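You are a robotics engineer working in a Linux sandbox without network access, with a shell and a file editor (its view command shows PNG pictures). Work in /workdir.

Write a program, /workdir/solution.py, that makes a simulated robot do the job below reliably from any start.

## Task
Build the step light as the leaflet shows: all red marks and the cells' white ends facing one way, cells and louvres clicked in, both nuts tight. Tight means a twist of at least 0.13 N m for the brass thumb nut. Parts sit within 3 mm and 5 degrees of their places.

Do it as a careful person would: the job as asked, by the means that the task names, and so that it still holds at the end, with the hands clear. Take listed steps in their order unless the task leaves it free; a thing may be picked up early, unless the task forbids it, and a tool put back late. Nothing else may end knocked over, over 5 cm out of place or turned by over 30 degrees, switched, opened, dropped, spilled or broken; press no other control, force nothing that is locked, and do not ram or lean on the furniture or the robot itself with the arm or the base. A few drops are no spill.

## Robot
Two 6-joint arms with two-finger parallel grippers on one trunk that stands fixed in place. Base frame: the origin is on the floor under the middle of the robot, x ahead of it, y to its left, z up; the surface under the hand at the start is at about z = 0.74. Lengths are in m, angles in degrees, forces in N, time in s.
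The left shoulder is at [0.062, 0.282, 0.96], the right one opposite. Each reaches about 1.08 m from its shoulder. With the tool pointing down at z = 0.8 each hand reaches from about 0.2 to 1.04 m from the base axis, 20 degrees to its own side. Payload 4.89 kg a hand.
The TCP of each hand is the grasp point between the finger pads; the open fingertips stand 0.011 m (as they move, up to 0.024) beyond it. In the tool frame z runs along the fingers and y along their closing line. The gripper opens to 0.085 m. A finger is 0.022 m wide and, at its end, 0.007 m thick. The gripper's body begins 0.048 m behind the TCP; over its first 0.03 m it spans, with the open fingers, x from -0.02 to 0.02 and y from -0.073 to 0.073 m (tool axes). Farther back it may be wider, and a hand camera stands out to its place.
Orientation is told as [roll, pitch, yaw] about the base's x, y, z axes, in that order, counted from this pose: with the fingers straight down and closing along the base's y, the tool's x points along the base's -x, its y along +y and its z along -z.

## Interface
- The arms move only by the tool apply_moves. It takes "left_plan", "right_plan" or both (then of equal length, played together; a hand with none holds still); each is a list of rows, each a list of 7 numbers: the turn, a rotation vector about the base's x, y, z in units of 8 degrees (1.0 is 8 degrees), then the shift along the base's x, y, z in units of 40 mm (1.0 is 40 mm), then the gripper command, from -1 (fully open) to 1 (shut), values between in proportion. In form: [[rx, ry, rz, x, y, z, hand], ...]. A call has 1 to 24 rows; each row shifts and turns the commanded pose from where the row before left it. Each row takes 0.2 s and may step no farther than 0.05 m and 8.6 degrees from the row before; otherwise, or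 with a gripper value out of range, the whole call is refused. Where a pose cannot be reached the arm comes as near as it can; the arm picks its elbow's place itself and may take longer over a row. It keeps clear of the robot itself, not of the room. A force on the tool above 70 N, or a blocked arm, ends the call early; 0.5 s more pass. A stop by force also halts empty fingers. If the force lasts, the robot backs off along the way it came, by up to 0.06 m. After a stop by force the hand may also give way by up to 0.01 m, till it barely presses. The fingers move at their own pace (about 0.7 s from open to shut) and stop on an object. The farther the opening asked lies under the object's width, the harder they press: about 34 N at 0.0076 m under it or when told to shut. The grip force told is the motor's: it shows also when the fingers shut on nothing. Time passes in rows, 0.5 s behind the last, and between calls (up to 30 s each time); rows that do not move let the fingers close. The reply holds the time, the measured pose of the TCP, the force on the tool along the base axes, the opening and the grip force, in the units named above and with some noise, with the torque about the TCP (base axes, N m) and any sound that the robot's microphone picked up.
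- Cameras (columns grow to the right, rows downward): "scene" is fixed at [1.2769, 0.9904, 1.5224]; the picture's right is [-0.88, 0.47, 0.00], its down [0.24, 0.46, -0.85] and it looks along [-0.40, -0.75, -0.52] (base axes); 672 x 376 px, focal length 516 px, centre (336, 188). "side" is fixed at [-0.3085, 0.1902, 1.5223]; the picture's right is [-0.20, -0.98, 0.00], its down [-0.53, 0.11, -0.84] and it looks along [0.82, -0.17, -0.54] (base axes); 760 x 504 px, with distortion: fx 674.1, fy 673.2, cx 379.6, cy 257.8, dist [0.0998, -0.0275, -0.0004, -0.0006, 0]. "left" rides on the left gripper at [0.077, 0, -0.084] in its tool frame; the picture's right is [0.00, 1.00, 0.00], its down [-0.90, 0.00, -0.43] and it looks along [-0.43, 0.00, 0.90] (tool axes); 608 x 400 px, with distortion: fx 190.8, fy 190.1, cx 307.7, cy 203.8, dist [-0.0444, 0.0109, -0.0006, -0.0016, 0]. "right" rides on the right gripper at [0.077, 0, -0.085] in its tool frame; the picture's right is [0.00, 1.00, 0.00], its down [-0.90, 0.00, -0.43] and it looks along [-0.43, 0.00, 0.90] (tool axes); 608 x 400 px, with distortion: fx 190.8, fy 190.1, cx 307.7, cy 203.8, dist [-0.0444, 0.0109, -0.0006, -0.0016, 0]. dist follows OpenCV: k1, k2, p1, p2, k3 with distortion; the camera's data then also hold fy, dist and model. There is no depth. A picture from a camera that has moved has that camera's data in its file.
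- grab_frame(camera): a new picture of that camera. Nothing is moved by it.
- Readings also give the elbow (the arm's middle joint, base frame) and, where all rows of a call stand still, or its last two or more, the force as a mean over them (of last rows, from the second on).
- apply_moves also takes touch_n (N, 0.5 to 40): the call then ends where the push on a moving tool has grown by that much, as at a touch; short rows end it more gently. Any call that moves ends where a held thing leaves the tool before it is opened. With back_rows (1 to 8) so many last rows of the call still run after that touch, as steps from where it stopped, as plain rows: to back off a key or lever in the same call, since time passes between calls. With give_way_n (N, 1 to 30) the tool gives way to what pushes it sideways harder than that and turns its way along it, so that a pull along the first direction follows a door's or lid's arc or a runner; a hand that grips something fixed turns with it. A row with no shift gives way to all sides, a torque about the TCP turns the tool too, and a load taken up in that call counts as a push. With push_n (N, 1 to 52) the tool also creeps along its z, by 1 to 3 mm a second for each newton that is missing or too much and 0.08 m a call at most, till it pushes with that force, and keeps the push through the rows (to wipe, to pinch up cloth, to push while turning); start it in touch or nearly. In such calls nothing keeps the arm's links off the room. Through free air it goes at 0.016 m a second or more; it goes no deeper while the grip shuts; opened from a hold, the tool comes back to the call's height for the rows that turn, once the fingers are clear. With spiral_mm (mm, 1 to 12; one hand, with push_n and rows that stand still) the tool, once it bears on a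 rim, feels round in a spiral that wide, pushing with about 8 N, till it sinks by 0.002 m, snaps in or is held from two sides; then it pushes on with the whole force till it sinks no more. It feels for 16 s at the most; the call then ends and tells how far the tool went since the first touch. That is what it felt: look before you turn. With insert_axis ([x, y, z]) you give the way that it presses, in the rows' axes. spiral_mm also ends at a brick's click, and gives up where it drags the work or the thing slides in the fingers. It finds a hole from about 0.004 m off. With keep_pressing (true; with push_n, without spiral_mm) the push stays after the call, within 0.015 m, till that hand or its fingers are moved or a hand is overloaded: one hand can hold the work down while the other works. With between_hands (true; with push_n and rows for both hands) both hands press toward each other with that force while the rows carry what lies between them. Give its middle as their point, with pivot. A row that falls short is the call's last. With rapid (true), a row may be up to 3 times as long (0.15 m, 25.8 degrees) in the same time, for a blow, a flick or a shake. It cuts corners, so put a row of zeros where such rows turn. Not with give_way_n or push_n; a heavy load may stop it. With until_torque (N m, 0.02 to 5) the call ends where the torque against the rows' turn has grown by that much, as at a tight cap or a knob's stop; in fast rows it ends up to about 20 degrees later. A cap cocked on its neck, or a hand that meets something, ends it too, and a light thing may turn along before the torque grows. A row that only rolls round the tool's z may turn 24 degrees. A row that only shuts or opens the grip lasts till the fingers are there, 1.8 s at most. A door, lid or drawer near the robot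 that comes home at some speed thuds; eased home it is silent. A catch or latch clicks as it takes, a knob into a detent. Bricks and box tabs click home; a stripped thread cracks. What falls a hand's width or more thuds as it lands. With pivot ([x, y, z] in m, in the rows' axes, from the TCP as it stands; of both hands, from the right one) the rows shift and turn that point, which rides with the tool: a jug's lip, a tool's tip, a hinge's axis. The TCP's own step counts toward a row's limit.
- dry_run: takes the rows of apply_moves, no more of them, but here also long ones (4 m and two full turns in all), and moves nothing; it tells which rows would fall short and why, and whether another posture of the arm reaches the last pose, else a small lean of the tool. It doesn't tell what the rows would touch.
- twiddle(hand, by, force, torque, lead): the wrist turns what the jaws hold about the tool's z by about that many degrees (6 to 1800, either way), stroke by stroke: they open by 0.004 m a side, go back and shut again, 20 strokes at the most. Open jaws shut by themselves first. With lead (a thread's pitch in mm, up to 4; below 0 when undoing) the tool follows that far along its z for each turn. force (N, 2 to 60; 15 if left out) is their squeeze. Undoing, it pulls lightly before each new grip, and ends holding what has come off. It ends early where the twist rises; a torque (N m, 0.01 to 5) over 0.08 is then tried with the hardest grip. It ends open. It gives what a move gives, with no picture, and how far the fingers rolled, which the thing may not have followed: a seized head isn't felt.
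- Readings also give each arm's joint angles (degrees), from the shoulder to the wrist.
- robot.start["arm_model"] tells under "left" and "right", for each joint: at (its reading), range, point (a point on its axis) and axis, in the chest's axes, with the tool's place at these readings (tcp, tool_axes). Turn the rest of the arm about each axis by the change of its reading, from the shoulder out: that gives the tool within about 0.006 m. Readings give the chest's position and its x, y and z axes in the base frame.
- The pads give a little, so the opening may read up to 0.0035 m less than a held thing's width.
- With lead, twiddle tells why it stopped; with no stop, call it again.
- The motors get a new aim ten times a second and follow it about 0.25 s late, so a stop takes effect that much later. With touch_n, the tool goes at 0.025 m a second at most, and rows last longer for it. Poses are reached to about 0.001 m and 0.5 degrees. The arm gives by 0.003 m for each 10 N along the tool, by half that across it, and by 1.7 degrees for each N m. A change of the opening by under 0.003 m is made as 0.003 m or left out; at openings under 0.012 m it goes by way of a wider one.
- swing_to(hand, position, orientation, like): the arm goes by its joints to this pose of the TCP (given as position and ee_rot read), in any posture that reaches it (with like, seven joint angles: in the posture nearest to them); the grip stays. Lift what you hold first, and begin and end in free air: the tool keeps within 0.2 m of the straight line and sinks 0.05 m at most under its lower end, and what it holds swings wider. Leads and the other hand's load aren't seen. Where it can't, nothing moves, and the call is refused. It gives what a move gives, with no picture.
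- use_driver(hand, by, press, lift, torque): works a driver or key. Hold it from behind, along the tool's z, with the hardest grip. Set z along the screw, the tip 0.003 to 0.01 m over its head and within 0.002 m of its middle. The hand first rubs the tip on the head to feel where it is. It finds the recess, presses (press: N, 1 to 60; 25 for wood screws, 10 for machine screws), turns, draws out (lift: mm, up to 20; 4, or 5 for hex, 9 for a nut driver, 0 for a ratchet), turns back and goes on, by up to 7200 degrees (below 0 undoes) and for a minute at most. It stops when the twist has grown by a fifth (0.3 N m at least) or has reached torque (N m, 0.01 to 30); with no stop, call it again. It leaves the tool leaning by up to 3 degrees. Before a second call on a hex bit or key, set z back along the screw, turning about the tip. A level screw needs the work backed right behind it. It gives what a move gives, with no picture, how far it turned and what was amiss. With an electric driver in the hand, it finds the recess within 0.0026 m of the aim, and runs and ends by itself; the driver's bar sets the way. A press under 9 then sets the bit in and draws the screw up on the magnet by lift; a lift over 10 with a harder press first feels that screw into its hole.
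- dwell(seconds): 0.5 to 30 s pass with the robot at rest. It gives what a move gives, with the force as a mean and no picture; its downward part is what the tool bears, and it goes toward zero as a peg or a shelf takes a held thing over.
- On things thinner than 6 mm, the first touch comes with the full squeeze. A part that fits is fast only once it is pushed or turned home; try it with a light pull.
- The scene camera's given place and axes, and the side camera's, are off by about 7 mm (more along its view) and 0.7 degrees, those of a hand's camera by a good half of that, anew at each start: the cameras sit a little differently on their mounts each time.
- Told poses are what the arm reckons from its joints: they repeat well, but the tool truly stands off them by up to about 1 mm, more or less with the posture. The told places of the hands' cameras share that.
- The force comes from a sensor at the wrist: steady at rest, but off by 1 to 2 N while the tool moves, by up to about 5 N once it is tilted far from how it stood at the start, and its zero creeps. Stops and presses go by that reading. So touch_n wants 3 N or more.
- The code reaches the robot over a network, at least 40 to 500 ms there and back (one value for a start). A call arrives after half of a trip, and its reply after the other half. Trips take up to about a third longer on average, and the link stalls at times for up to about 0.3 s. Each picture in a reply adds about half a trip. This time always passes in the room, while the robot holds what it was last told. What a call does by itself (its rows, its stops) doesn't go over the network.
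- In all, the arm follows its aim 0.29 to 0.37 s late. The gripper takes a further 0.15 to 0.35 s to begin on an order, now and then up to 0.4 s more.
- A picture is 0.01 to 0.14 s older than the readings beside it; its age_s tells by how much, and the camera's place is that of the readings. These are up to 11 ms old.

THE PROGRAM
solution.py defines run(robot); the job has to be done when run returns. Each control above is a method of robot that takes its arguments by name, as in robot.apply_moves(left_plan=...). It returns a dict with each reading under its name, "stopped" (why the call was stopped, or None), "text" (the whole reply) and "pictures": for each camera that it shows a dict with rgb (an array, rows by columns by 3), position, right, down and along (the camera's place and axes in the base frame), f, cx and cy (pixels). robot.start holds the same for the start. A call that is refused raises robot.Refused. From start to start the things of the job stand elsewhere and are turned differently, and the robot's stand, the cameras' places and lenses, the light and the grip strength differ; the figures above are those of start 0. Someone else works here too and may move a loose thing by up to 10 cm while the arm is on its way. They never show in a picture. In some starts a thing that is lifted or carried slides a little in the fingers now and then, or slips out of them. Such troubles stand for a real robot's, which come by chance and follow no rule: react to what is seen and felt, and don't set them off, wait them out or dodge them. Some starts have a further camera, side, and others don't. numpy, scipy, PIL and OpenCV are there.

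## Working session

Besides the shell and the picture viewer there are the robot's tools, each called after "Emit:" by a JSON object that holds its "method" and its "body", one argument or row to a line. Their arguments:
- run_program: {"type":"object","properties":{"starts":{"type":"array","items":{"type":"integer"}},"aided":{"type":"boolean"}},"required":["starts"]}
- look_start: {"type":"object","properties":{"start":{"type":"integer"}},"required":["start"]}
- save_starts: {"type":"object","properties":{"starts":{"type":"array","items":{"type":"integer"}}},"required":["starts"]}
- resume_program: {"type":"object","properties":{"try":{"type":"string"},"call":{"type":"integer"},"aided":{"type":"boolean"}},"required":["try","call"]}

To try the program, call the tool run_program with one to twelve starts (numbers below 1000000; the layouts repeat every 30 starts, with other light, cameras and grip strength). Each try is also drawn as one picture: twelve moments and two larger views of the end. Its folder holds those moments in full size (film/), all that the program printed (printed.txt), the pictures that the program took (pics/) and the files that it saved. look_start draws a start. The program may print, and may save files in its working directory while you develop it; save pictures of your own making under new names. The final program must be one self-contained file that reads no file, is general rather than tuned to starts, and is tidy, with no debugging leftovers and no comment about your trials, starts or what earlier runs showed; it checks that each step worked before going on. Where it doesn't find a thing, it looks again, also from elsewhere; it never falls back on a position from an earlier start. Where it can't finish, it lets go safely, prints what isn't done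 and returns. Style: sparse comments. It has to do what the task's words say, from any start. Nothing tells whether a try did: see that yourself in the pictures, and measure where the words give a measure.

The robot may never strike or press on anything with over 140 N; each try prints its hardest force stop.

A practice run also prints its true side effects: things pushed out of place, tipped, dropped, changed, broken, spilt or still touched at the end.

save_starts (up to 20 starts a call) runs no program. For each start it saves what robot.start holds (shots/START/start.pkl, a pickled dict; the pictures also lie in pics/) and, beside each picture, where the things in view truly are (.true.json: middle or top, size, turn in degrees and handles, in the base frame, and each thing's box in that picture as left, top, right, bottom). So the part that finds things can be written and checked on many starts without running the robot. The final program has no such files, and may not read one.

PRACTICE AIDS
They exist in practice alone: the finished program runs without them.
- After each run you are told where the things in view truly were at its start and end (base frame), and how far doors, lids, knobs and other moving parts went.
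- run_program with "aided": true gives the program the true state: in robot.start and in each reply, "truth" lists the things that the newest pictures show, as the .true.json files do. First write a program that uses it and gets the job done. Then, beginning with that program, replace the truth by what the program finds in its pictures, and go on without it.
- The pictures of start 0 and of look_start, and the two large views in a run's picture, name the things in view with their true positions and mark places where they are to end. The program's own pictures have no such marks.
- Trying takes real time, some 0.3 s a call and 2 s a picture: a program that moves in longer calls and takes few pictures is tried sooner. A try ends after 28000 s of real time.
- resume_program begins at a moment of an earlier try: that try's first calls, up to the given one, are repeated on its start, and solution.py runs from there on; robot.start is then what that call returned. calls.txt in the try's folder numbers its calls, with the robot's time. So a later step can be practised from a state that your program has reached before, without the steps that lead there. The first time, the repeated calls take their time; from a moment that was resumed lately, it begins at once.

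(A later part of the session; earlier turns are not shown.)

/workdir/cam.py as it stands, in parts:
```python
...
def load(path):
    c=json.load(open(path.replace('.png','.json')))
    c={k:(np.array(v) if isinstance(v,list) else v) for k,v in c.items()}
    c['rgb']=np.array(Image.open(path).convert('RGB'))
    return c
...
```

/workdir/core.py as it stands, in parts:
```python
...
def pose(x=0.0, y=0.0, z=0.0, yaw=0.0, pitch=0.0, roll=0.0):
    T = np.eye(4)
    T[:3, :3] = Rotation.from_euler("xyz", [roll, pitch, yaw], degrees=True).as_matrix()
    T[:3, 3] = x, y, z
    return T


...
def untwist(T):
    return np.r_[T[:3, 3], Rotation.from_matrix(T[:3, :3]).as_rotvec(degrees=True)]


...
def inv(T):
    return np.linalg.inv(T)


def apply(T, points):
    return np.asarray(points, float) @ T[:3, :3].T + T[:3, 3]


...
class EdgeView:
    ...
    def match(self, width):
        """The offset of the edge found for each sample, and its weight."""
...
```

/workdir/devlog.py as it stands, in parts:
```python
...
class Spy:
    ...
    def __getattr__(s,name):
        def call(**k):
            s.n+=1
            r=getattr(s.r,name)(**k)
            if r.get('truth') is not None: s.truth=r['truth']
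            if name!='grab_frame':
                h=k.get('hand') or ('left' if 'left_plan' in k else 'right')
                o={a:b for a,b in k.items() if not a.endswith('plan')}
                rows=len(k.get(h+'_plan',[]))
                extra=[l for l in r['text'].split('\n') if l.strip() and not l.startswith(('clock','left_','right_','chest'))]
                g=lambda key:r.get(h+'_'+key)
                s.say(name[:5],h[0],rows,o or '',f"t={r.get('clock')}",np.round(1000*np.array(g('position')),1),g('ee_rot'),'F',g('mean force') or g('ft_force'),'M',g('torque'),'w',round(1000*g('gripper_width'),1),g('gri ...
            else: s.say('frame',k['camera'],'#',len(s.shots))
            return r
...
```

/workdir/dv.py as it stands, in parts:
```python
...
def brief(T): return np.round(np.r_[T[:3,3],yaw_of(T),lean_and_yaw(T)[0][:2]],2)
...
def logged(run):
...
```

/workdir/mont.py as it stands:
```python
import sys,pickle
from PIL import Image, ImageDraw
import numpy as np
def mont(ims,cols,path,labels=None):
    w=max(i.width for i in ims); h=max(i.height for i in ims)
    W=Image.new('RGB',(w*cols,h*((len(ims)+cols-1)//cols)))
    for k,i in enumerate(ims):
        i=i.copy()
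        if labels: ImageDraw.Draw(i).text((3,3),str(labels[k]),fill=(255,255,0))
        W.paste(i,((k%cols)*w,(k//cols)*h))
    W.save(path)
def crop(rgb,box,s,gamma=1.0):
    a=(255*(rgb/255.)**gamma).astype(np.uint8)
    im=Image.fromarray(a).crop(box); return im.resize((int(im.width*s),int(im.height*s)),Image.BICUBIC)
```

Emit:
{"method": "run_program", "body": {
  "starts": [0],
  "aided": true
}}

```text
start 0: the program ran to its end; ended at 236 s after 174 calls; force stops 0; side effects: none; picture: runs/008_start0/film.png
truly, at the start (base frame, m): step light housing middle [0.642, 0.077, 0.769], turned 141.0 degrees; green lamp board middle [0.837, 0.296, 0.751], turned -116.0 degrees; white reflector middle [0.902, 0.265, 0.755], turned -116.0 degrees; blue lens middle [0.967, 0.233, 0.753], turned -116.0 degrees; step light cover middle [0.804, -0.02, 0.757], turned -140.0 degrees; green cell middle [0.599, -0.059, 0.753], turned -137.0 degrees; green cell middle [0.628, -0.09, 0.753], turned -137.0 degrees; green cell middle [0.657, -0.12, 0.753], turned -137.0 degrees; brass thumb nut middle [0.531, -0.217, 0.746], turned -178.0 degrees; brass thumb nut middle [0.603, 0.007, 0.746], turned 33.0 degrees; black louvre middle [0.951, -0.018, 0.745], turned 91.0 degrees; black louvre middle [0.85, -0.128, 0.745], turned 179.0 degrees; black louvre middle [0.715, -0.319, 0.745], turned 95.0 degrees; black louvre middle [0.462, -0.062, 0.745], turned 107.0 degrees; cell rest middle [0.627, -0.089, 0.746], turned -137.0 degrees; parts rest middle [0.902, 0.265, 0.745], turned -116.0 degrees
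truly, at the end (base frame, m): step light housing middle [0.641, 0.079, 0.769], turned 141.0 degrees; green lamp board middle [0.639, 0.081, 0.784], turned 142.0 degrees; white reflector middle [0.643, 0.078, 0.79], turned 142.0 degrees; blue lens middle [0.967, 0.233, 0.753], turned -116.0 degrees; step light cover middle [0.804, -0.02, 0.757], turned -140.0 degrees; green cell middle [0.685, 0.044, 0.755], turned 142.0 degrees; green cell middle [0.641, 0.079, 0.755], turned 141.0 degrees; green cell middle [0.596, 0.114, 0.755], turned 141.0 degrees; brass thumb nut middle [0.531, -0.217, 0.746], turned -178.0 degrees; brass thumb nut middle [0.603, 0.007, 0.746], turned 33.0 degrees; black louvre middle [0.951, -0.018, 0.745], turned 91.0 degrees; black louvre middle [0.85, -0.128, 0.745], turned 179.0 degrees; black louvre middle [0.715, -0.319, 0.745], turned 95.0 degrees; black louvre middle [0.462, -0.062, 0.745], turned 107.0 degrees; cell rest middle [0.622, -0.083, 0.746], turned -137.0 degrees; parts rest middle [0.902, 0.265, 0.745], turned -116.0 degrees
```

```bash
cd /workdir && cut -c1-260 runs/008_start0/trace.txt | sed -n '19,200p' | grep -v frame | head -120
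```

```text
[19] apply l 2  t=31.0 [688.   40.7 909.5] [0.1, -0.1, -39.2] F [0.42, -0.04, 0.19] M [-0.01, 0.06, -0.03] w 85.3 0.1 left joints allow a turn about the tool's z of: [150.0, -190.0]
[20] calib [641.82  77.98 740.   141.51   0.    -0.  ] [ 1.26 -0.03  1.5  -0.02 -0.32  0.29]
[21] apply l 1  t=32.7 [688.   40.7 909.4] [0.1, -0.1, -39.2] F [0.44, -0.01, 0.19] M [-0.01, 0.04, -0.02] w 85.3 0.1 left joints allow a turn about the tool's z of: [150.0, -190.0]
[22] apply l 13  t=36.1 [627.2 -29.6 845.6] [0.1, -0.1, 44.2] F [0.7, 0.4, 0.3] M [-0.06, 0.06, -0.01] w 85.3 0.0 left joints allow a turn about the tool's z of: [240.0, -100.0]
[23] apply l 2  t=37.3 [627.3 -29.6 845.8] [0.0, -0.1, 44.1] F [0.55, 0.31, 0.29] M [-0.05, 0.06, -0.01] w 85.3 0.0 left joints allow a turn about the tool's z of: [240.0, -100.0]
[24] see cell 1.0 [ 598.54  -57.7   746.   -136.8    -0.      0.  ] 0.6790794894035659
[25] apply l 3  t=39.6 [598.2 -56.1 822.4] [0.1, -0.1, 43.2] F [0.8, 0.3, 0.9] M [-0.04, 0.09, 0.01] w 27.6 0.1 left joints allow a turn about the tool's z of: [250.0, -100.0]
[26] apply l 3  t=41.0 [598.  -56.2 780.9] [0.1, -0.1, 43.2] F [0.3, 0.3, 0.6] M [-0.08, 0.01, 0.0] w 27.6 0.0 left joints allow a turn about the tool's z of: [250.0, -100.0]
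[27] apply l 1 {'touch_n': 6} t=42.1 [597.9 -56.2 772.5] [0.1, -0.1, 43.2] F [0.4, 0.4, 0.5] M [-0.08, 0.04, -0.01] w 27.6 0.0 left joints allow a turn about the tool's z of: [250.0, -100.0]
[28] apply l 1  t=43.4 [597.9 -56.2 772.6] [0.0, -0.1, 43.2] F [0.42, 0.4, 0.57] M [-0.1, 0.04, -0.01] w 14.0 34.2 left joints allow a turn about the tool's z of: [250.0, -100.0]
[29] apply l 2  t=44.6 [597.9 -56.2 772.6] [0.1, -0.1, 43.2] F [0.4, 0.45, 0.66] M [-0.1, 0.07, -0.01] w 14.0 33.9 left joints allow a turn about the tool's z of: [250.0, -100.0]
[30] apply l 5  t=46.4 [597.9 -56.4 882.6] [0.0, -0.1, 43.2] F [0.5, 0.0, -0.2] M [-0.01, 0.08, -0.03] w 14.0 33.3 left joints allow a turn about the tool's z of: [250.0, -100.0]
[31] apply l 3  t=47.7 [598.1 -56.5 882.5] [0.1, -0.1, 43.2] F [0.38, 0.26, -0.25] M [-0.03, 0.05, -0.02] w 14.0 33.5 left joints allow a turn about the tool's z of: [250.0, -100.0]
[32] apply l 12  t=50.9 [686.   44.1 882.8] [0.3, 0.2, -38.4] F [0.0, 0.5, -0.4] M [-0.05, 0.0, 0.01] w 14.0 33.0 left joints allow a turn about the tool's z of: [150.0, -190.0]
[33] apply l 4  t=52.5 [717.8  83.  810.1] [-0.2, 0.1, -38.4] F [0.3, 0.1, 0.6] M [0.0, 0.01, -0.01] w 14.0 33.5 left joints allow a turn about the tool's z of: [150.0, -190.0]
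[34] apply l 2  t=53.6 [717.8  83.1 809.8] [-0.2, 0.1, -38.4] F [0.32, 0.03, 0.38] M [-0.01, 0.01, -0.01] w 14.0 33.7 left joints allow a turn about the tool's z of: [150.0, -190.0]
[36] apply l 3  t=55.3 [686.   43.7 809.4] [-0.2, 0.1, -38.4] F [0.6, 0.1, 0.0] M [0.0, 0.07, -0.02] w 14.0 33.9 left joints allow a turn about the tool's z of: [150.0, -190.0]
[37] apply l 1  t=56.3 [685.8  43.8 794.5] [-0.2, 0.1, -38.4] F [0.3, 0.4, 0.7] M [-0.06, 0.03, 0.0] w 14.0 34.0 left joints allow a turn about the tool's z of: [150.0, -190.0]
[38] apply l 3  t=57.6 [685.8  43.9 794.5] [-0.2, 0.1, -38.4] F [0.32, 0.51, 0.61] M [-0.07, 0.04, 0.0] w 14.0 33.4 left joints allow a turn about the tool's z of: [150.0, -190.0]
[40] apply l 11 {'touch_n': 4} t=59.5 [686.3  43.6 790.3] [-0.2, 0.1, -38.4] F [0.7, -0.1, 0.9] M [-0.1, 0.02, 0.0] w 14.0 33.3 left joints allow a turn about the tool's z of: [150.0, -190.0] | stopped in row 4 (left hand): the force on the tool changed by as 
[41] apply l 3  t=60.8 [686.3  43.7 790.4] [-0.2, 0.1, -38.4] F [0.5, 0.32, 0.42] M [-0.08, 0.04, -0.01] w 14.0 33.6 left joints allow a turn about the tool's z of: [150.0, -190.0]
[41] part z 23.653144866547677
[42] apply l 9 {'touch_n': 10} t=63.3 [686.5  42.5 774.6] [-0.2, -0.1, -38.4] F [0.3, 0.2, 0.4] M [-0.15, -0.02, 0.0] w 14.0 34.1 left joints allow a turn about the tool's z of: [150.0, -190.0] | heard: snap | stopped in row 9 (left hand): the force on the too
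[43] apply l 3  t=64.7 [686.3  42.9 774.7] [-0.3, -0.1, -38.4] F [1.1, -1.75, 0.02] M [-0.17, -0.01, 0.01] w 14.0 33.6 left joints allow a turn about the tool's z of: [150.0, -190.0]
[43] part z 7.953348556066544
[44] apply l 4 {'touch_n': 20} t=66.3 [686.4  42.9 774.3] [-0.2, -0.2, -38.4] F [-1.9, -1.5, 13.7] M [-0.12, 0.09, -0.02] w 14.0 33.7 left joints allow a turn about the tool's z of: [150.0, -190.0]
[45] apply l 3  t=67.7 [686.4  42.9 774.3] [-0.2, -0.2, -38.4] F [-1.99, -1.5, 13.74] M [-0.09, 0.07, -0.03] w 14.0 33.9 left joints allow a turn about the tool's z of: [150.0, -190.0]
[45] part z 7.553267079948682
[46] apply l 1 {'touch_n': 30} t=68.6 [686.4  42.9 774.3] [-0.2, -0.2, -38.4] F [-1.9, -1.48, 13.69] M [-0.13, 0.04, -0.02] w 14.0 33.9 left joints allow a turn about the tool's z of: [150.0, -190.0]
[47] apply l 3  t=70.0 [686.5  43.  774.3] [-0.2, -0.2, -38.4] F [-1.86, -1.4, 13.66] M [-0.12, 0.05, 0.0] w 14.0 34.2 left joints allow a turn about the tool's z of: [150.0, -190.0]
[47] part z 7.553267079948682
[49] apply l 1  t=72.1 [686.4  42.9 774.4] [-0.2, -0.1, -38.4] F [0.63, 0.34, 0.56] M [-0.1, 0.08, 0.0] w 21.6 0.1 left joints allow a turn about the tool's z of: [150.0, -190.0]
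[50] apply l 4  t=73.6 [686.2  44.  847.2] [-0.2, -0.1, -38.4] F [0.6, 0.2, 0.2] M [-0.01, 0.06, -0.03] w 21.6 0.1 left joints allow a turn about the tool's z of: [150.0, -190.0]
[51] apply l 2  t=74.8 [686.2  44.  847. ] [-0.2, -0.1, -38.4] F [0.49, 0.19, 0.1] M [0.0, 0.05, -0.02] w 21.6 0.0 left joints allow a turn about the tool's z of: [150.0, -190.0]
[53] apply l 1  t=76.1 [686.4  44.2 880.1] [-0.2, -0.1, -38.4] F [0.4, 0.3, -0.2] M [-0.03, 0.03, -0.02] w 21.6 0.0 left joints allow a turn about the tool's z of: [150.0, -190.0]
[54] apply l 12  t=79.2 [655.7 -61.4 846. ] [0.2, -0.1, 43.9] F [0.1, 0.4, 0.5] M [-0.05, 0.01, -0.02] w 21.6 0.1 left joints allow a turn about the tool's z of: [240.0, -100.0]
[55] apply l 2  t=80.4 [656.  -61.2 846.2] [0.2, -0.1, 43.8] F [0.17, 0.23, 0.45] M [-0.01, 0.01, -0.02] w 21.6 0.1 left joints allow a turn about the tool's z of: [240.0, -100.0]
[56] see cell 1.0 [ 624.95  -85.65  746.   -136.58   -0.      0.  ] 0.7667378287060865
[57] apply l 3  t=82.1 [624.7 -84.7 822.8] [-0.2, -0.3, 43.3] F [0.3, 0.7, 0.3] M [-0.09, 0.03, -0.01] w 27.6 0.1 left joints allow a turn about the tool's z of: [250.0, -100.0]
[58] apply l 3  t=83.5 [624.6 -84.2 780.8] [0.0, -0.2, 43.3] F [0.0, 0.4, 0.6] M [-0.07, 0.0, -0.01] w 27.6 0.1 left joints allow a turn about the tool's z of: [250.0, -100.0]
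[59] apply l 1 {'touch_n': 6} t=84.5 [624.7 -84.5 773.4] [0.0, -0.2, 43.3] F [0.2, 0.6, 0.5] M [-0.09, 0.01, 0.0] w 27.6 0.0 left joints allow a turn about the tool's z of: [250.0, -100.0]
[60] apply l 1  t=86.1 [624.7 -84.5 773.4] [0.0, -0.1, 43.3] F [0.13, 0.46, 0.58] M [-0.06, 0.01, 0.0] w 14.0 33.3 left joints allow a turn about the tool's z of: [250.0, -100.0]
[61] apply l 2  t=87.3 [624.7 -84.5 773.4] [0.0, -0.1, 43.3] F [0.05, 0.48, 0.55] M [-0.07, 0.01, 0.0] w 14.0 34.1 left joints allow a turn about the tool's z of: [250.0, -100.0]
[62] apply l 5  t=89.0 [624.8 -84.3 883.1] [0.0, -0.2, 43.3] F [-0.1, 0.3, -0.1] M [-0.05, -0.04, -0.02] w 14.0 33.8 left joints allow a turn about the tool's z of: [250.0, -100.0]
[63] apply l 3  t=90.4 [624.8 -84.3 883.3] [0.0, -0.2, 43.3] F [-0.01, 0.27, -0.16] M [-0.07, -0.02, -0.01] w 14.0 33.8 left joints allow a turn about the tool's z of: [250.0, -100.0]
[64] apply l 12  t=93.6 [641.1  79.7 883.2] [-0.2, 0.0, -38.7] F [-0.1, 0.0, -0.2] M [0.0, -0.05, -0.01] w 14.0 33.8 left joints allow a turn about the tool's z of: [150.0, -190.0]
[65] apply l 4  t=95.2 [672.6 118.5 810.2] [-0.2, 0.0, -38.6] F [0.3, -0.1, 0.0] M [0.03, 0.02, -0.01] w 14.0 33.5 left joints allow a turn about the tool's z of: [150.0, -190.0]
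[66] apply l 2  t=96.3 [672.5 118.2 810.1] [-0.1, 0.0, -38.6] F [0.23, 0.1, 0.04] M [-0.07, 0.0, 0.0] w 14.0 33.5 left joints allow a turn about the tool's z of: [150.0, -190.0]
[68] apply l 3  t=98.0 [641.4  79.2 810.1] [-0.1, 0.0, -38.6] F [0.3, 0.9, 0.2] M [-0.13, 0.02, -0.01] w 14.0 34.2 left joints allow a turn about the tool's z of: [150.0, -190.0]
[69] apply l 1  t=99.0 [641.5  79.4 795.2] [-0.1, 0.0, -38.6] F [0.2, 0.6, 0.1] M [-0.11, 0.01, 0.0] w 14.0 33.5 left joints allow a turn about the tool's z of: [150.0, -190.0]
[70] apply l 3  t=100.3 [641.4  79.4 795.3] [-0.1, 0.0, -38.6] F [0.15, 0.46, 0.18] M [-0.07, 0.0, -0.01] w 14.0 33.3 left joints allow a turn about the tool's z of: [150.0, -190.0]
[72] apply l 11 {'touch_n': 30} t=103.6 [641.6  78.5 775.2] [-0.2, -0.2, -38.6] F [-2.1, -1.1, 17.4] M [-0.15, 0.08, 0.0] w 14.0 33.8 left joints allow a turn about the tool's z of: [150.0, -190.0] | heard: snap
[73] apply l 3  t=105.0 [641.6  78.6 775.2] [-0.2, -0.2, -38.6] F [-2.19, -1.24, 17.42] M [-0.14, 0.05, 0.0] w 14.0 33.9 left joints allow a turn about the tool's z of: [150.0, -190.0]
[73] part z 8.453267079948887
[74] apply l 1 {'touch_n': 30} t=105.9 [641.6  78.6 775.1] [-0.2, -0.2, -38.6] F [-2.09, -1.18, 17.41] M [-0.11, 0.07, 0.0] w 14.0 33.4 left joints allow a turn about the tool's z of: [150.0, -190.0]
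[75] apply l 3  t=107.3 [641.6  78.6 775.1] [-0.2, -0.3, -38.6] F [-2.04, -1.17, 17.39] M [-0.11, 0.05, 0.0] w 14.0 33.4 left joints allow a turn about the tool's z of: [150.0, -190.0]
[75] part z 8.353470768536909
[77] apply l 1  t=109.8 [641.6  78.6 775.3] [-0.2, -0.2, -38.6] F [0.39, 0.65, 0.39] M [-0.09, 0.04, -0.01] w 21.6 0.1 left joints allow a turn about the tool's z of: [150.0, -190.0]
[78] apply l 4  t=111.4 [641.1  79.1 847. ] [-0.2, -0.3, -38.6] F [0.7, 0.5, -0.1] M [-0.05, 0.07, -0.01] w 21.6 0.1 left joints allow a turn about the tool's z of: [150.0, -190.0]
[79] apply l 2  t=112.5 [641.   79.1 847.3] [-0.2, -0.3, -38.6] F [0.22, 0.44, -0.07] M [-0.05, 0.01, -0.02] w 21.6 0.1 left joints allow a turn about the tool's z of: [150.0, -190.0]
[81] apply l 1  t=113.8 [641.2  79.1 880.6] [-0.2, -0.3, -38.6] F [0.3, 0.5, -0.3] M [-0.07, 0.02, -0.02] w 21.6 0.0 left joints allow a turn about the tool's z of: [150.0, -190.0]
[82] apply l 12  t=117.0 [685.1 -91.5 846.8] [0.2, 0.0, 44.2] F [0.1, 0.2, 0.3] M [-0.04, 0.01, -0.01] w 21.6 0.0 left joints allow a turn about the tool's z of: [240.0, -100.0]
[83] apply l 2  t=118.2 [685.3 -91.2 846.3] [0.1, 0.0, 44.1] F [0.17, 0.54, 0.36] M [-0.1, -0.03, 0.0] w 21.6 0.1 left joints allow a turn about the tool's z of: [240.0, -100.0]
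[84] see cell 1.0 [ 651.21 -114.19  746.   -136.21   -0.      0.  ] 0.7134490606634895
[85] apply l 3  t=119.9 [ 650.8 -113.5  823.7] [0.1, -0.1, 43.7] F [0.4, 0.6, 0.5] M [-0.07, 0.02, -0.02] w 27.6 0.0 left joints allow a turn about the tool's z of: [250.0, -90.0]
[86] apply l 3  t=121.3 [ 650.6 -113.   781.2] [0.1, 0.0, 43.6] F [0.7, 0.7, 0.4] M [-0.09, 0.09, -0.01] w 27.6 0.0 left joints allow a turn about the tool's z of: [250.0, -90.0]
[87] apply l 1 {'touch_n': 6} t=122.3 [ 650.8 -113.1  772.5] [0.1, 0.0, 43.6] F [-0.1, 0.6, 0.8] M [-0.09, -0.02, -0.01] w 27.6 0.2 left joints allow a turn about the tool's z of: [250.0, -90.0]
[88] apply l 1  t=123.9 [ 650.7 -113.2  774. ] [0.1, 0.0, 43.6] F [-0.01, 0.28, 0.49] M [-0.03, -0.01, -0.02] w 14.0 33.7 left joints allow a turn about the tool's z of: [250.0, -90.0]
[89] apply l 2  t=125.1 [ 650.6 -113.2  773.9] [0.1, 0.0, 43.6] F [-0.01, 0.2, 0.6] M [-0.01, -0.02, -0.02] w 14.0 34.0 left joints allow a turn about the tool's z of: [250.0, -90.0]
[90] apply l 5  t=126.8 [ 650.5 -113.2  883.4] [0.1, 0.0, 43.6] F [0.4, 0.2, -0.6] M [0.0, 0.03, -0.02] w 14.0 34.2 left joints allow a turn about the tool's z of: [250.0, -90.0]
[91] apply l 3  t=128.2 [ 650.7 -113.4  883.2] [0.1, 0.0, 43.6] F [0.3, 0.34, -0.53] M [-0.03, 0.01, -0.02] w 14.0 34.1 left joints allow a turn about the tool's z of: [250.0, -90.0]
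[92] apply l 12  t=131.4 [596.9 115.1 883.4] [0.3, -0.1, -38.6] F [-0.1, 0.5, 0.1] M [-0.04, -0.03, 0.01] w 14.0 33.7 left joints allow a turn about the tool's z of: [150.0, -190.0]
[93] apply l 4  t=133.0 [627.6 153.5 810.5] [0.0, 0.0, -38.6] F [0.2, 0.3, 0.4] M [-0.04, 0.02, -0.03] w 14.0 33.4 left joints allow a turn about the tool's z of: [150.0, -200.0]
[94] apply l 2  t=134.1 [627.8 153.5 810.2] [0.0, 0.0, -38.6] F [0.16, 0.28, 0.32] M [-0.01, 0.02, -0.04] w 14.0 33.3 left joints allow a turn about the tool's z of: [150.0, -200.0]
[96] apply l 3  t=135.8 [596.8 114.  809.9] [0.0, 0.0, -38.6] F [0.4, 0.3, -0.3] M [-0.03, 0.04, -0.01] w 14.0 33.6 left joints allow a turn about the tool's z of: [150.0, -190.0]
[97] apply l 1  t=136.8 [596.9 113.9 795.3] [0.0, 0.0, -38.6] F [0.5, 0.1, 0.4] M [0.0, 0.06, -0.02] w 14.0 33.8 left joints allow a turn about the tool's z of: [150.0, -190.0]
[98] apply l 3  t=138.2 [596.8 114.  795.5] [0.0, 0.0, -38.6] F [0.42, 0.29, 0.15] M [-0.07, 0.04, -0.02] w 14.0 34.0 left joints allow a turn about the tool's z of: [150.0, -190.0]
[100] apply l 11 {'touch_n': 30} t=141.5 [596.8 114.2 774.3] [0.1, 0.0, -38.6] F [-4.6, 2.4, 17.7] M [-0.01, 0.12, 0.01] w 14.0 33.5 left joints allow a turn about the tool's z of: [150.0, -190.0] | heard: snap
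[101] apply l 3  t=142.8 [596.8 114.2 774.3] [0.1, 0.0, -38.6] F [-4.55, 2.51, 17.67] M [-0.02, 0.12, -0.01] w 14.0 33.7 left joints allow a turn about the tool's z of: [150.0, -190.0]
[101] part z 7.552981914560519
[103] apply l 1  t=144.9 [596.7 114.3 774.3] [0.0, 0.1, -38.6] F [-0.02, 0.41, 0.89] M [-0.07, 0.0, -0.01] w 21.6 0.0 left joints allow a turn about the tool's z of: [150.0, -190.0]
[104] apply l 4  t=146.5 [596.6 114.3 847.6] [0.0, 0.1, -38.6] F [0.2, 0.5, -0.3] M [-0.08, 0.01, -0.03] w 21.6 0.2 left joints allow a turn about the tool's z of: [150.0, -190.0]
[105] apply l 2  t=147.7 [596.6 114.3 847.3] [0.0, 0.1, -38.6] F [0.17, 0.33, -0.23] M [-0.06, -0.02, -0.04] w 21.6 0.0 left joints allow a turn about the tool's z of: [150.0, -190.0]
[107] apply l 1  t=148.9 [596.4 114.5 880.7] [0.0, 0.1, -38.6] F [0.2, 0.4, 0.2] M [-0.06, 0.0, -0.03] w 21.6 0.2 left joints allow a turn about the tool's z of: [150.0, -190.0]
[108] apply l 4  t=150.5 [672.3  53.5 840.4] [0.0, 0.3, -38.6] F [0.2, 0.2, 0.2] M [-0.03, 0.01, -0.03] w 21.6 0.0 left joints allow a turn about the tool's z of: [150.0, -190.0]
[109] apply l 2  t=151.7 [672.3  53.9 840.7] [0.0, 0.1, -38.6] F [0.03, 0.33, 0.35] M [-0.06, 0.02, -0.02] w 21.6 0.0 left joints allow a turn about the tool's z of: [150.0, -190.0]
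[110] see housing 0.653949 [640.32  80.08 740.   141.56  -0.    -0.  ] 0.9852426720344957
[111] apply l 3  t=153.4 [672.2  53.8 880.6] [0.0, 0.1, -38.6] F [0.5, 0.2, 0.1] M [-0.04, 0.07, -0.03] w 21.6 0.1 left joints allow a turn about the tool's z of: [150.0, -190.0]
[112] apply l 15  t=157.2 [853.2 332.8 851.5] [0.2, -0.1, 64.3] F [0.4, 0.2, 0.1] M [-0.03, 0.0, -0.01] w 21.6 0.1 left joints allow a turn about the tool's z of: [230.0, -110.0]
[113] apply l 2  t=158.3 [853.2 332.6 851.2] [0.2, -0.2, 64.2] F [0.34, 0.14, 0.04] M [-0.06, 0.02, -0.01] w 21.6 0.0 left joints allow a turn about the tool's z of: [230.0, -110.0]
[114] see board 0.96414256 [835.63 297.   750.    64.52   0.    -0.  ] 0.9745597294877757
[115] apply l 3  t=160.1 [835.8 297.2 821. ] [0.2, -0.3, 64.2] F [0.1, 0.4, 0.4] M [-0.07, -0.01, -0.03] w 51.6 0.1 left joints allow a turn about the tool's z of: [230.0, -110.0]
[116] apply l 3  t=161.5 [835.6 297.1 779. ] [-0.1, -0.1, 64.7] F [0.1, 0.4, 0.6] M [-0.07, 0.01, -0.02] w 51.6 0.0 left joints allow a turn about the tool's z of: [230.0, -110.0]
[117] apply l 1 {'touch_n': 6} t=162.6 [835.8 297.1 771.1] [-0.2, -0.1, 64.7] F [0.1, 0.1, 0.4] M [0.0, -0.01, -0.02] w 51.6 0.2 left joints allow a turn about the tool's z of: [230.0, -110.0]
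[118] apply l 1  t=164.1 [835.9 297.1 771.2] [-0.2, -0.1, 64.7] F [0.07, 0.25, 0.6] M [-0.08, -0.01, -0.01] w 36.0 33.7 left joints allow a turn about the tool's z of: [230.0, -110.0]
[119] apply l 2  t=165.3 [835.9 297.1 771.2] [-0.2, -0.1, 64.7] F [0.05, 0.29, 0.69] M [0.0, -0.02, -0.01] w 36.0 33.6 left joints allow a turn about the tool's z of: [230.0, -110.0]
[120] apply l 5  t=167.1 [835.6 297.2 881.4] [-0.1, -0.1, 64.7] F [0.9, 0.1, -0.3] M [-0.02, 0.1, -0.02] w 36.0 33.7 left joints allow a turn about the tool's z of: [230.0, -110.0]
[121] apply l 3  t=168.4 [835.7 297.2 881.3] [-0.2, -0.1, 64.7] F [0.64, 0.39, -0.24] M [-0.09, 0.05, -0.03] w 36.0 34.4 left joints allow a turn about the tool's z of: [230.0, -110.0]
[122] apply l 15  t=172.2 [640.   80.5 881.3] [-0.2, -0.1, -38.3] F [0.4, 0.6, 0.2] M [-0.09, 0.06, -0.02] w 36.0 33.9 left joints allow a turn about the tool's z of: [150.0, -190.0]
[123] apply l 4  t=173.8 [670.5 119.6 823.9] [0.1, 0.0, -38.3] F [0.0, -0.1, 0.3] M [0.01, -0.04, -0.01] w 36.0 33.5 left joints allow a turn about the tool's z of: [150.0, -190.0]
[124] apply l 2  t=174.9 [670.3 119.6 824. ] [0.1, 0.0, -38.3] F [0.04, 0.06, 0.07] M [-0.03, -0.04, 0.0] w 36.0 33.7 left joints allow a turn about the tool's z of: [150.0, -190.0]
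[126] apply l 3  t=176.6 [640.2  80.7 824.7] [0.1, 0.0, -38.3] F [0.2, 0.4, 0.0] M [-0.06, 0.01, -0.02] w 36.0 34.1 left joints allow a turn about the tool's z of: [150.0, -190.0]
[127] apply l 1  t=177.6 [640.   80.5 809.2] [0.1, 0.0, -38.3] F [0.1, 0.1, 0.2] M [-0.02, -0.01, -0.01] w 36.0 33.4 left joints allow a turn about the tool's z of: [150.0, -190.0]
[128] apply l 3  t=178.9 [640.   80.5 809.2] [0.1, 0.0, -38.3] F [0.23, 0.27, 0.13] M [-0.03, 0.0, -0.01] w 36.0 33.7 left joints allow a turn about the tool's z of: [150.0, -190.0]
[130] apply l 11 {'touch_n': 4} t=180.9 [640.3  80.5 803.9] [0.0, 0.0, -38.3] F [0.4, 0.0, 0.7] M [-0.03, 0.0, -0.03] w 36.0 33.6 left joints allow a turn about the tool's z of: [150.0, -190.0] | stopped in row 5 (left hand): the force on the tool changed by a
[131] apply l 3  t=182.3 [640.3  80.5 803.9] [0.0, 0.0, -38.3] F [0.2, 0.13, 0.79] M [-0.05, -0.04, -0.02] w 36.0 33.2 left joints allow a turn about the tool's z of: [150.0, -190.0]
[131] part z 44.07058823529394
[132] apply l 10 {'touch_n': 10} t=183.7 [640.4  80.4 803.9] [0.0, 0.0, -38.3] F [0.5, -0.2, 1.6] M [-0.09, -0.09, -0.03] w 36.0 33.7 left joints allow a turn about the tool's z of: [150.0, -190.0] | stopped in row 4 (left hand): the force on the tool changed 
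[133] apply l 3  t=185.1 [640.4  80.4 803.9] [0.0, 0.0, -38.3] F [0.34, 0.13, 0.98] M [-0.06, 0.03, -0.02] w 36.0 33.6 left joints allow a turn about the tool's z of: [150.0, -190.0]
[133] part z 44.07058823529394
[135] apply l 1  t=186.8 [640.4  80.4 803.9] [0.1, 0.0, -38.3] F [0.42, 0.13, 0.71] M [-0.01, 0.03, -0.02] w 44.0 0.0 left joints allow a turn about the tool's z of: [150.0, -190.0]
[136] apply l 4  t=188.4 [639.4  81.  883.4] [0.1, 0.0, -38.3] F [-0.2, 0.4, -0.3] M [-0.06, -0.06, -0.02] w 44.0 0.0 left joints allow a turn about the tool's z of: [150.0, -190.0]
[137] apply l 2  t=189.5 [639.5  80.9 883.3] [0.0, 0.0, -38.3] F [0.03, 0.42, -0.01] M [-0.06, -0.02, -0.03] w 44.0 0.0 left joints allow a turn about the tool's z of: [150.0, -190.0]
[139] apply l 1  t=190.8 [639.5  80.9 883.3] [0.0, 0.0, -38.3] F [0.05, 0.4, -0.08] M [-0.05, -0.01, -0.03] w 44.0 0.0 left joints allow a turn about the tool's z of: [150.0, -190.0]
[140] apply l 3  t=192.2 [671.   55.4 839.8] [0.0, 0.1, -38.4] F [-0.2, 0.5, 0.5] M [-0.09, -0.04, -0.02] w 44.0 0.0 left joints allow a turn about the tool's z of: [150.0, -190.0]
[141] apply l 2  t=193.3 [670.9  55.6 839.9] [0.0, 0.0, -38.3] F [-0.03, 0.53, 0.52] M [-0.1, -0.02, -0.02] w 44.0 0.0 left joints allow a turn about the tool's z of: [150.0, -190.0]
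[142] see housing 0.47506973 [643.79  77.38 740.   141.58   0.     0.  ] 0.9200646339952198
[143] apply l 3  t=195.1 [670.8  55.8 879.6] [0.1, -0.1, -38.3] F [0.1, 0.3, -0.2] M [-0.04, -0.02, -0.03] w 44.0 0.2 left joints allow a turn about the tool's z of: [150.0, -190.0]
[144] apply l 15  t=198.8 [916.9 301.9 850.5] [0.0, 0.1, 64.4] F [0.4, -0.2, -0.1] M [0.02, 0.03, -0.03] w 44.0 0.1 left joints allow a turn about the tool's z of: [230.0, -110.0]
[145] apply l 2  t=200.0 [917.1 302.4 850.3] [0.0, 0.0, 64.3] F [0.16, 0.1, 0.3] M [-0.05, 0.0, -0.02] w 44.0 0.0 left joints allow a turn about the tool's z of: [230.0, -110.0]
```

```bash
cd /workdir && sed -i "s/if l.strip() and not l.startswith(('clock','left_','right_','chest'))/if l.strip() and not l.startswith(('clock','left_','right_','chest','left joints','right joints'))/" devlog.py && cat > t5.py <<'E'
from dv import *
S=logged('008')
for i,s in enumerate(S):
    d=s.tool[:3,3]-s.info['aim'][:3,3]
    print(i,s.info['call'],brief(s.info['aim'])[:4],d,[ (t['centre'],t['yaw']) for t in s.info['truth'] if 'housing' in t['name']])
E
python3 t5.py; grep -v frame runs/008_start0/trace.txt | sed 's/left joints.*\]//' | tail -28 | cut -c1-200
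```

```text
0 4 [701.84  28.54 840.   -39.  ] [-1.25  0.04  0.09] [([0.642, 0.077, 0.769], 141.0)]
1 7 [703.07 104.75 830.   -39.  ] [-0.47  0.07  0.27] [([0.642, 0.077, 0.769], 141.0)]
2 10 [618.31  31.85 810.   -39.  ] [-0.86 -0.2   0.52] [([0.642, 0.077, 0.769], 141.0)]
3 13 [686.05 131.4  840.    51.  ] [-0.06  1.96  0.23] [([0.642, 0.077, 0.769], 141.0)]
4 17 [ 597.95   22.6   840.   -129.  ] [-2.74  1.96  0.11] [([0.642, 0.077, 0.769], 141.0)]
5 20 [688.63  39.24 910.   -39.  ] [-1.55  1.3  -0.46] [([0.642, 0.077, 0.769], 141.0)]
6 24 [627.77 -31.21 846.    44.  ] [-0.05  2.6  -0.06] [([0.642, 0.077, 0.769], 141.0)]
7 35 [717.56  81.64 809.75 -38.49] [-0.5   1.12 -0.14] [([0.642, 0.077, 0.769], 141.0)]
8 39 [686.44  42.5  794.75 -38.49] [-1.37  1.03 -0.11] [([0.642, 0.077, 0.769], 141.0)]
9 48 [686.44  42.5  766.75 -38.49] [-1.08  0.25  7.76] [([0.641, 0.079, 0.769], 141.0)]
10 52 [686.44  42.5  846.75 -38.49] [-1.18  1.17  0.22] [([0.641, 0.079, 0.769], 141.0)]
11 56 [656.77 -62.21 846.    44.  ] [-0.13  2.06  0.54] [([0.641, 0.079, 0.769], 141.0)]
12 67 [672.94 117.11 809.75 -38.49] [-1.41  0.78  0.75] [([0.641, 0.079, 0.769], 141.0)]
13 71 [641.82  77.98 794.75 -38.49] [-1.39  0.91  0.65] [([0.641, 0.079, 0.769], 141.0)]
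14 76 [641.82  77.98 766.75 -38.49] [-1.28  0.31  8.65] [([0.641, 0.079, 0.769], 141.0)]
15 80 [641.82  77.98 846.75 -38.49] [-1.81  0.7   0.82] [([0.641, 0.079, 0.769], 141.0)]
16 84 [685.77 -92.21 846.    44.  ] [-0.33  2.05  0.42] [([0.641, 0.079, 0.769], 141.0)]
17 95 [628.33 152.59 809.75 -38.49] [-1.66  0.73  0.47] [([0.641, 0.079, 0.769], 141.0)]
18 99 [597.21 113.46 794.75 -38.49] [-1.03  0.4   0.95] [([0.641, 0.079, 0.769], 141.0)]
19 102 [597.21 113.46 766.75 -38.49] [-1.27  0.63  7.82] [([0.641, 0.079, 0.769], 141.0)]
20 106 [597.21 113.46 846.75 -38.49] [-1.53  0.79  0.73] [([0.641, 0.079, 0.769], 141.0)]
21 110 [673.13  53.08 840.   -38.49] [-1.76  0.46  0.97] [([0.641, 0.079, 0.769], 141.0)]
22 114 [853.28 332.07 850.    64.4 ] [-0.    1.83  1.25] [([0.641, 0.079, 0.769], 141.0)]
23 125 [671.41 119.24 822.83 -38.44] [-2.01  0.11  0.95] [([0.641, 0.079, 0.769], 141.0)]
24 129 [640.32  80.08 807.83 -38.44] [-1.31  0.32  1.53] [([0.641, 0.079, 0.769], 141.0)]
25 134 [640.32  80.08 803.91 -38.44] [-1.11  0.12  0.08] [([0.641, 0.079, 0.769], 141.0)]
26 138 [640.32  80.08 883.91 -38.44] [-1.85  0.45 -0.47] [([0.641, 0.079, 0.769], 141.0)]
27 142 [671.65  55.21 840.   -38.44] [-1.56  0.26 -0.2 ] [([0.641, 0.079, 0.769], 141.0)]
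28 146 [918.28 302.07 850.    64.4 ] [-1.03  1.99  0.26] [([0.641, 0.079, 0.769], 141.0)]
29 157 [674.86 116.56 826.83 -38.42] [-1.16 -0.16  0.51] [([0.641, 0.079, 0.769], 141.0)]
30 161 [643.79  77.38 811.83 -38.42] [-1.29  0.14  0.2 ] [([0.641, 0.079, 0.769], 141.0)]
31 166 [643.79  77.38 809.58 -38.42] [-1.19  0.01 -0.34] [([0.641, 0.079, 0.769], 141.0)]
32 170 [643.79  77.38 889.58 -38.42] [-1.3  -0.09 -0.34] [([0.641, 0.079, 0.769], 141.0)]
33 174 [675.13  52.53 840.   -38.42] [-1.42 -0.25 -0.34] [([0.641, 0.079, 0.769], 141.0)]
[145] apply l 2  t=200.0 [917.1 302.4 850.3] [0.0, 0.0, 64.3] F [0.16, 0.1, 0.3] M [-0.05, 0.0, -0.02] w 44.0 0.0 
[146] see reflector 1.0 [900.5  266.34 750.    64.52   0.     0.  ] 0.8232732331021712
[147] apply l 3  t=201.7 [899.5 266.3 824.3] [0.0, 0.0, 64.3] F [0.3, 0.7, 0.2] M [-0.09, 0.03, -0.01] w 52.0 0.1 
[148] apply l 3  t=203.1 [899.5 266.4 782.3] [0.0, 0.0, 64.3] F [0.1, 0.4, 0.8] M [-0.05, 0.0, -0.02] w 52.0 0.0 
[149] apply l 1 {'touch_n': 6} t=204.2 [899.8 266.4 773.8] [0.0, 0.0, 64.3] F [0.1, -0.1, 0.1] M [0.0, -0.01, 0.0] w 52.0 0.0 
[150] apply l 1  t=206.3 [899.8 266.4 774.1] [0.0, 0.0, 64.6] F [0.2, 0.2, 0.15] M [-0.03, 0.02, 0.0] w 36.0 33.4 
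[151] apply l 2  t=207.5 [899.8 266.4 774.1] [0.0, 0.0, 64.6] F [0.16, 0.21, 0.14] M [0.0, 0.04, 0.0] w 36.0 33.5 
[152] apply l 5  t=209.3 [899.2 266.5 884.3] [0.0, 0.0, 64.6] F [0.3, 0.5, -0.6] M [-0.05, 0.01, -0.03] w 36.0 33.8 
[153] apply l 3  t=210.6 [899.3 266.4 884.1] [0.0, 0.0, 64.6] F [0.32, 0.34, -0.81] M [-0.03, 0.0, -0.03] w 36.0 33.4 
[154] apply l 15  t=214.4 [644.   77.6 884. ] [-0.2, -0.2, -38.2] F [0.0, 0.7, -0.3] M [-0.09, -0.03, -0.03] w 36.0 33.5 
[155] apply l 4  t=216.0 [674.5 116.8 827.2] [0.1, 0.0, -38.3] F [0.4, 0.0, -0.3] M [-0.01, 0.03, -0.01] w 36.0 33.2 
[156] apply l 2  t=217.2 [674.5 116.7 827. ] [0.2, 0.0, -38.3] F [0.3, -0.06, -0.41] M [-0.04, 0.01, -0.01] w 36.0 33.2 
[158] apply l 3  t=218.8 [643.6  77.6 826.5] [0.2, 0.0, -38.3] F [-0.2, 0.4, -0.3] M [-0.05, -0.04, -0.01] w 36.0 33.0 
[159] apply l 1  t=219.8 [643.5  77.8 812.2] [0.2, 0.0, -38.3] F [-0.2, 0.4, 0.2] M [-0.06, -0.04, -0.03] w 36.0 33.4 
[160] apply l 3  t=221.2 [643.4  77.8 812.1] [0.1, 0.0, -38.3] F [-0.03, 0.31, 0.11] M [-0.04, -0.05, -0.03] w 36.0 33.6 
[162] apply l 10 {'touch_n': 4} t=222.9 [643.3  77.6 809.6] [0.1, 0.0, -38.3] F [0.7, 0.1, 0.4] M [0.0, 0.12, -0.01] w 36.0 33.8  | stopped in row 3 (left hand): the force on the tool changed by as mu
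[163] apply l 3  t=224.3 [643.3  77.6 809.6] [0.1, 0.0, -38.3] F [0.19, 0.25, 0.3] M [-0.05, 0.0, -0.02] w 36.0 33.5 
[163] part z 45.77062452955465
[164] apply l 10 {'touch_n': 10} t=225.8 [643.4  77.5 809.6] [0.1, 0.0, -38.3] F [0.1, -0.1, 0.2] M [-0.04, -0.07, -0.03] w 36.0 34.2  | stopped in row 4 (left hand): the force on the tool changed by 
[165] apply l 3  t=227.2 [643.4  77.5 809.5] [0.1, 0.0, -38.3] F [0.22, 0.23, 0.38] M [-0.01, 0.06, -0.01] w 36.0 33.2 
[165] part z 45.67062452955463
[167] apply l 1  t=228.9 [643.4  77.5 809.5] [0.2, 0.0, -38.3] F [0.32, 0.25, 0.3] M [-0.05, 0.01, -0.02] w 44.4 0.1 
[168] apply l 4  t=230.4 [643.2  77.8 889.5] [0.2, 0.0, -38.3] F [0.1, 0.4, -0.1] M [-0.06, 0.0, -0.01] w 44.4 0.0 
[169] apply l 2  t=231.6 [643.4  77.7 889.3] [0.1, 0.0, -38.3] F [0.25, 0.35, -0.14] M [-0.03, 0.02, -0.02] w 44.4 0.1 
[171] apply l 1  t=232.9 [643.4  77.7 889.3] [0.1, 0.0, -38.3] F [0.31, 0.38, -0.13] M [-0.07, 0.02, -0.02] w 44.4 0.1 
[172] apply l 3  t=234.2 [674.3  52.6 839.3] [0.1, 0.1, -38.3] F [0.3, 0.2, 0.3] M [-0.03, 0.02, -0.02] w 44.4 0.2 
[173] apply l 2  t=235.4 [674.6  52.6 839.5] [0.1, 0.0, -38.3] F [0.32, 0.32, 0.05] M [-0.05, 0.04, -0.02] w 44.4 0.1 
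[174] see housing 0.29479274 [640.6   79.78 740.   141.6   -0.    -0.  ] 0.8753072245475758
```

```bash
cd /workdir && cat > t5.py <<'E'
from dv import *
import re
S=logged('008')
R={}
for l in open('runs/008_start0/trace.txt'):
    m=re.match(r'\[(\d+)\] apply.*t=\S+ \[(.*?)\] \[(.*?)\]',l)
    if m:
        p=list(map(float,m[2].split())); r=eval(m[3]); R[int(m[1])]=pose(*p,r[2],r[1],r[0])
np.set_printoptions(precision=5)
print({k:v for k,v in S[3].info['pic'].items() if k!='rgb'})
print({k:v for k,v in pickle.load(open('shots/0/start.pkl','rb'))['pictures']['left'].items() if k!='rgb'})
np.set_printoptions(precision=2)
for i,s in enumerate(S):
    at=R[s.info['call']-1]
    print(i,brief(at)[:4],untwist(inv(at)@s.tool),(inv(at)@s.told)[:3,3])
E
python3 t5.py
```

```text
{'position': array([0.636 , 0.0737, 0.9251]), 'right': array([-0.7768,  0.6297, -0.0015]), 'down': array([0.5677, 0.7013, 0.4313]), 'along': array([ 0.2726,  0.3342, -0.9022]), 'f': 190.8, 'cx': 307.7, 'cy': 203.8, 'fy': 190.1, 'dist': array([-0.0444,  0.0109, -0.0006, -0.0016,  0.    ]), 'model': 'radial', 'age_s': 0.016}
{'position': array([0.5295, 0.2934, 1.0833]), 'right': array([-0.0027,  1.    ,  0.0004]), 'down': array([0.9024, 0.0023, 0.431 ]), 'along': array([ 0.431 ,  0.0014, -0.9024]), 'f': 190.8, 'cx': 307.7, 'cy': 203.8, 'fy': 190.1, 'dist': array([-0.0444,  0.0109, -0.0006, -0.0016,  0.    ]), 'model': 'radial', 'age_s': 0.015}
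0 [701.4  28.8 840.1 -39.1] [-0.49 -0.68 -0.01  0.   -0.02  0.03] [-78.28   0.21  84.9 ]
1 [703.5 105.2 830.1 -39.1] [-0.46 -0.87  0.17  0.02 -0.    0.03] [-78.23  -0.01  85.1 ]
2 [618.4   32.1  810.1  -38.96] [-0.29 -0.94  0.55  0.05 -0.01 -0.  ] [-78.06  -0.09  85.48]
3 [685.6 131.9 840.1  50.9] [ 1.38  0.62  0.13 -0.   -0.04 -0.06] [-76.45   1.64  85.  ]
4 [ 597.2   23.6  840.1 -129.2] [ 0.51 -2.15  0.01 -0.01  0.04  0.03] [-77.19  -1.25  85.  ]
5 [688.   40.7 909.5 -39.2] [-0.61 -0.7   0.04 -0.01  0.05 -0.04] [-78.3    0.3   85.04]
6 [627.3 -29.6 845.8  44.1] [ 0.99  0.41  0.14  0.01 -0.03 -0.01] [-76.82   1.34  85.03]
7 [717.8  83.1 809.8 -38.4] [-0.37 -0.73 -0.19  0.01  0.02 -0.  ] [-78.11   0.18  84.76]
8 [685.8  43.9 794.5 -38.4] [-0.34 -0.74  0.13  0.02  0.   -0.01] [-78.11   0.18  85.06]
9 [686.5  43.  774.3 -38.4] [-0.74 -0.91  0.21 -0.    0.03 -0.03] [-78.46   0.06  85.18]
10 [686.2  44.  847.  -38.4] [-0.53 -0.84 -0.04  0.02  0.03 -0.02] [-78.25   0.09  84.94]
11 [656.  -61.2 846.2  43.8] [ 1.19  0.31  0.33 -0.03 -0.02 -0.02] [-76.61   1.31  85.23]
12 [672.5 118.2 810.1 -38.6] [-0.56 -0.84  0.39 -0.02  0.06  0.02] [-78.24   0.09  85.4 ]
13 [641.4  79.4 795.3 -38.6] [-0.43 -1.    0.1  -0.03  0.05  0.03] [-78.12  -0.07  85.1 ]
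14 [641.6  78.6 775.1 -38.6] [-0.63 -0.9   0.29  0.06  0.06  0.01] [-78.3   -0.08  85.31]
15 [641.   79.1 847.3 -38.6] [-0.51 -0.94  0.27  0.04  0.08  0.01] [-78.16  -0.09  85.31]
16 [685.3 -91.2 846.3  44.1] [ 0.82  0.65  0.12 -0.03  0.03 -0.05] [-76.9   1.7  85.1]
17 [627.8 153.5 810.2 -38.6] [-0.77 -0.84  0.02  0.03  0.04 -0.01] [-78.48   0.05  85.  ]
18 [596.8 114.  795.5 -38.6] [-0.4  -0.5   0.2   0.04  0.05  0.  ] [-78.09   0.36  85.2 ]
19 [596.8 114.2 774.3 -38.6] [-0.6  -0.62  0.27  0.02  0.07  0.03] [-78.26   0.25  85.3 ]
20 [596.6 114.3 847.3 -38.6] [-0.69 -0.61  0.18  0.05  0.04  0.01] [-78.39   0.24  85.16]
21 [672.3  53.9 840.7 -38.6] [-0.5  -0.85  0.27  0.04  0.04  0.01] [-78.2    0.    85.26]
22 [853.2 332.6 851.2  64.2] [ 1.21  0.49  0.05 -0.01 -0.01 -0.01] [-76.57   1.46  84.96]
23 [670.3 119.6 824.  -38.3] [-0.55 -0.75 -0.21 -0.03  0.06 -0.06] [-78.23   0.3   84.8 ]
24 [640.   80.5 809.2 -38.3] [-0.72 -0.69  0.17 -0.02  0.08 -0.03] [-78.37   0.31  85.2 ]
25 [640.4  80.4 803.9 -38.3] [-0.81 -0.89  0.09  0.06 -0.02 -0.02] [-78.6   -0.02  85.  ]
26 [639.5  80.9 883.3 -38.3] [-0.58 -0.92  0.15  0.05  0.02 -0.01] [-78.32  -0.05  85.1 ]
27 [670.9  55.6 839.9 -38.3] [-0.55 -0.6  -0.1   0.06 -0.02 -0.04] [-78.35   0.3   84.8 ]
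28 [917.1 302.4 850.3  64.3] [ 1.56  0.58 -0.04 -0.01  0.01  0.02] [-76.19   1.51  84.9 ]
29 [674.5 116.7 827.  -38.3] [-0.45 -0.73  0.34 -0.03  0.02  0.01] [-78.18   0.23  85.3 ]
30 [643.4  77.8 812.1 -38.3] [-0.54 -0.77 -0.07  0.07  0.03  0.03] [-78.26   0.01  84.9 ]
31 [643.4  77.5 809.5 -38.3] [-0.57 -0.58 -0.26  0.06  0.02  0.02] [-78.31   0.23  84.7 ]
32 [643.4  77.7 889.3 -38.3] [-0.46 -0.88 -0.06  0.04  0.02  0.04] [-78.2   -0.06  84.9 ]
33 [674.6  52.6 839.5 -38.3] [-0.5  -0.81  0.16  0.05  0.    0.03] [-78.26   0.02  85.1 ]
```

```bash
cd /workdir && cat > t5.py <<'E'
from dv import *
S=logged('008')
mont([crop(S[i].raw,(104,0,504,360),1.6,0.75) for i in (7,8,21,23,24,27)],3,'tmp/a.png',[7,8,21,23,24,27])
E
python3 t5.py
```

```text
(no output)
```

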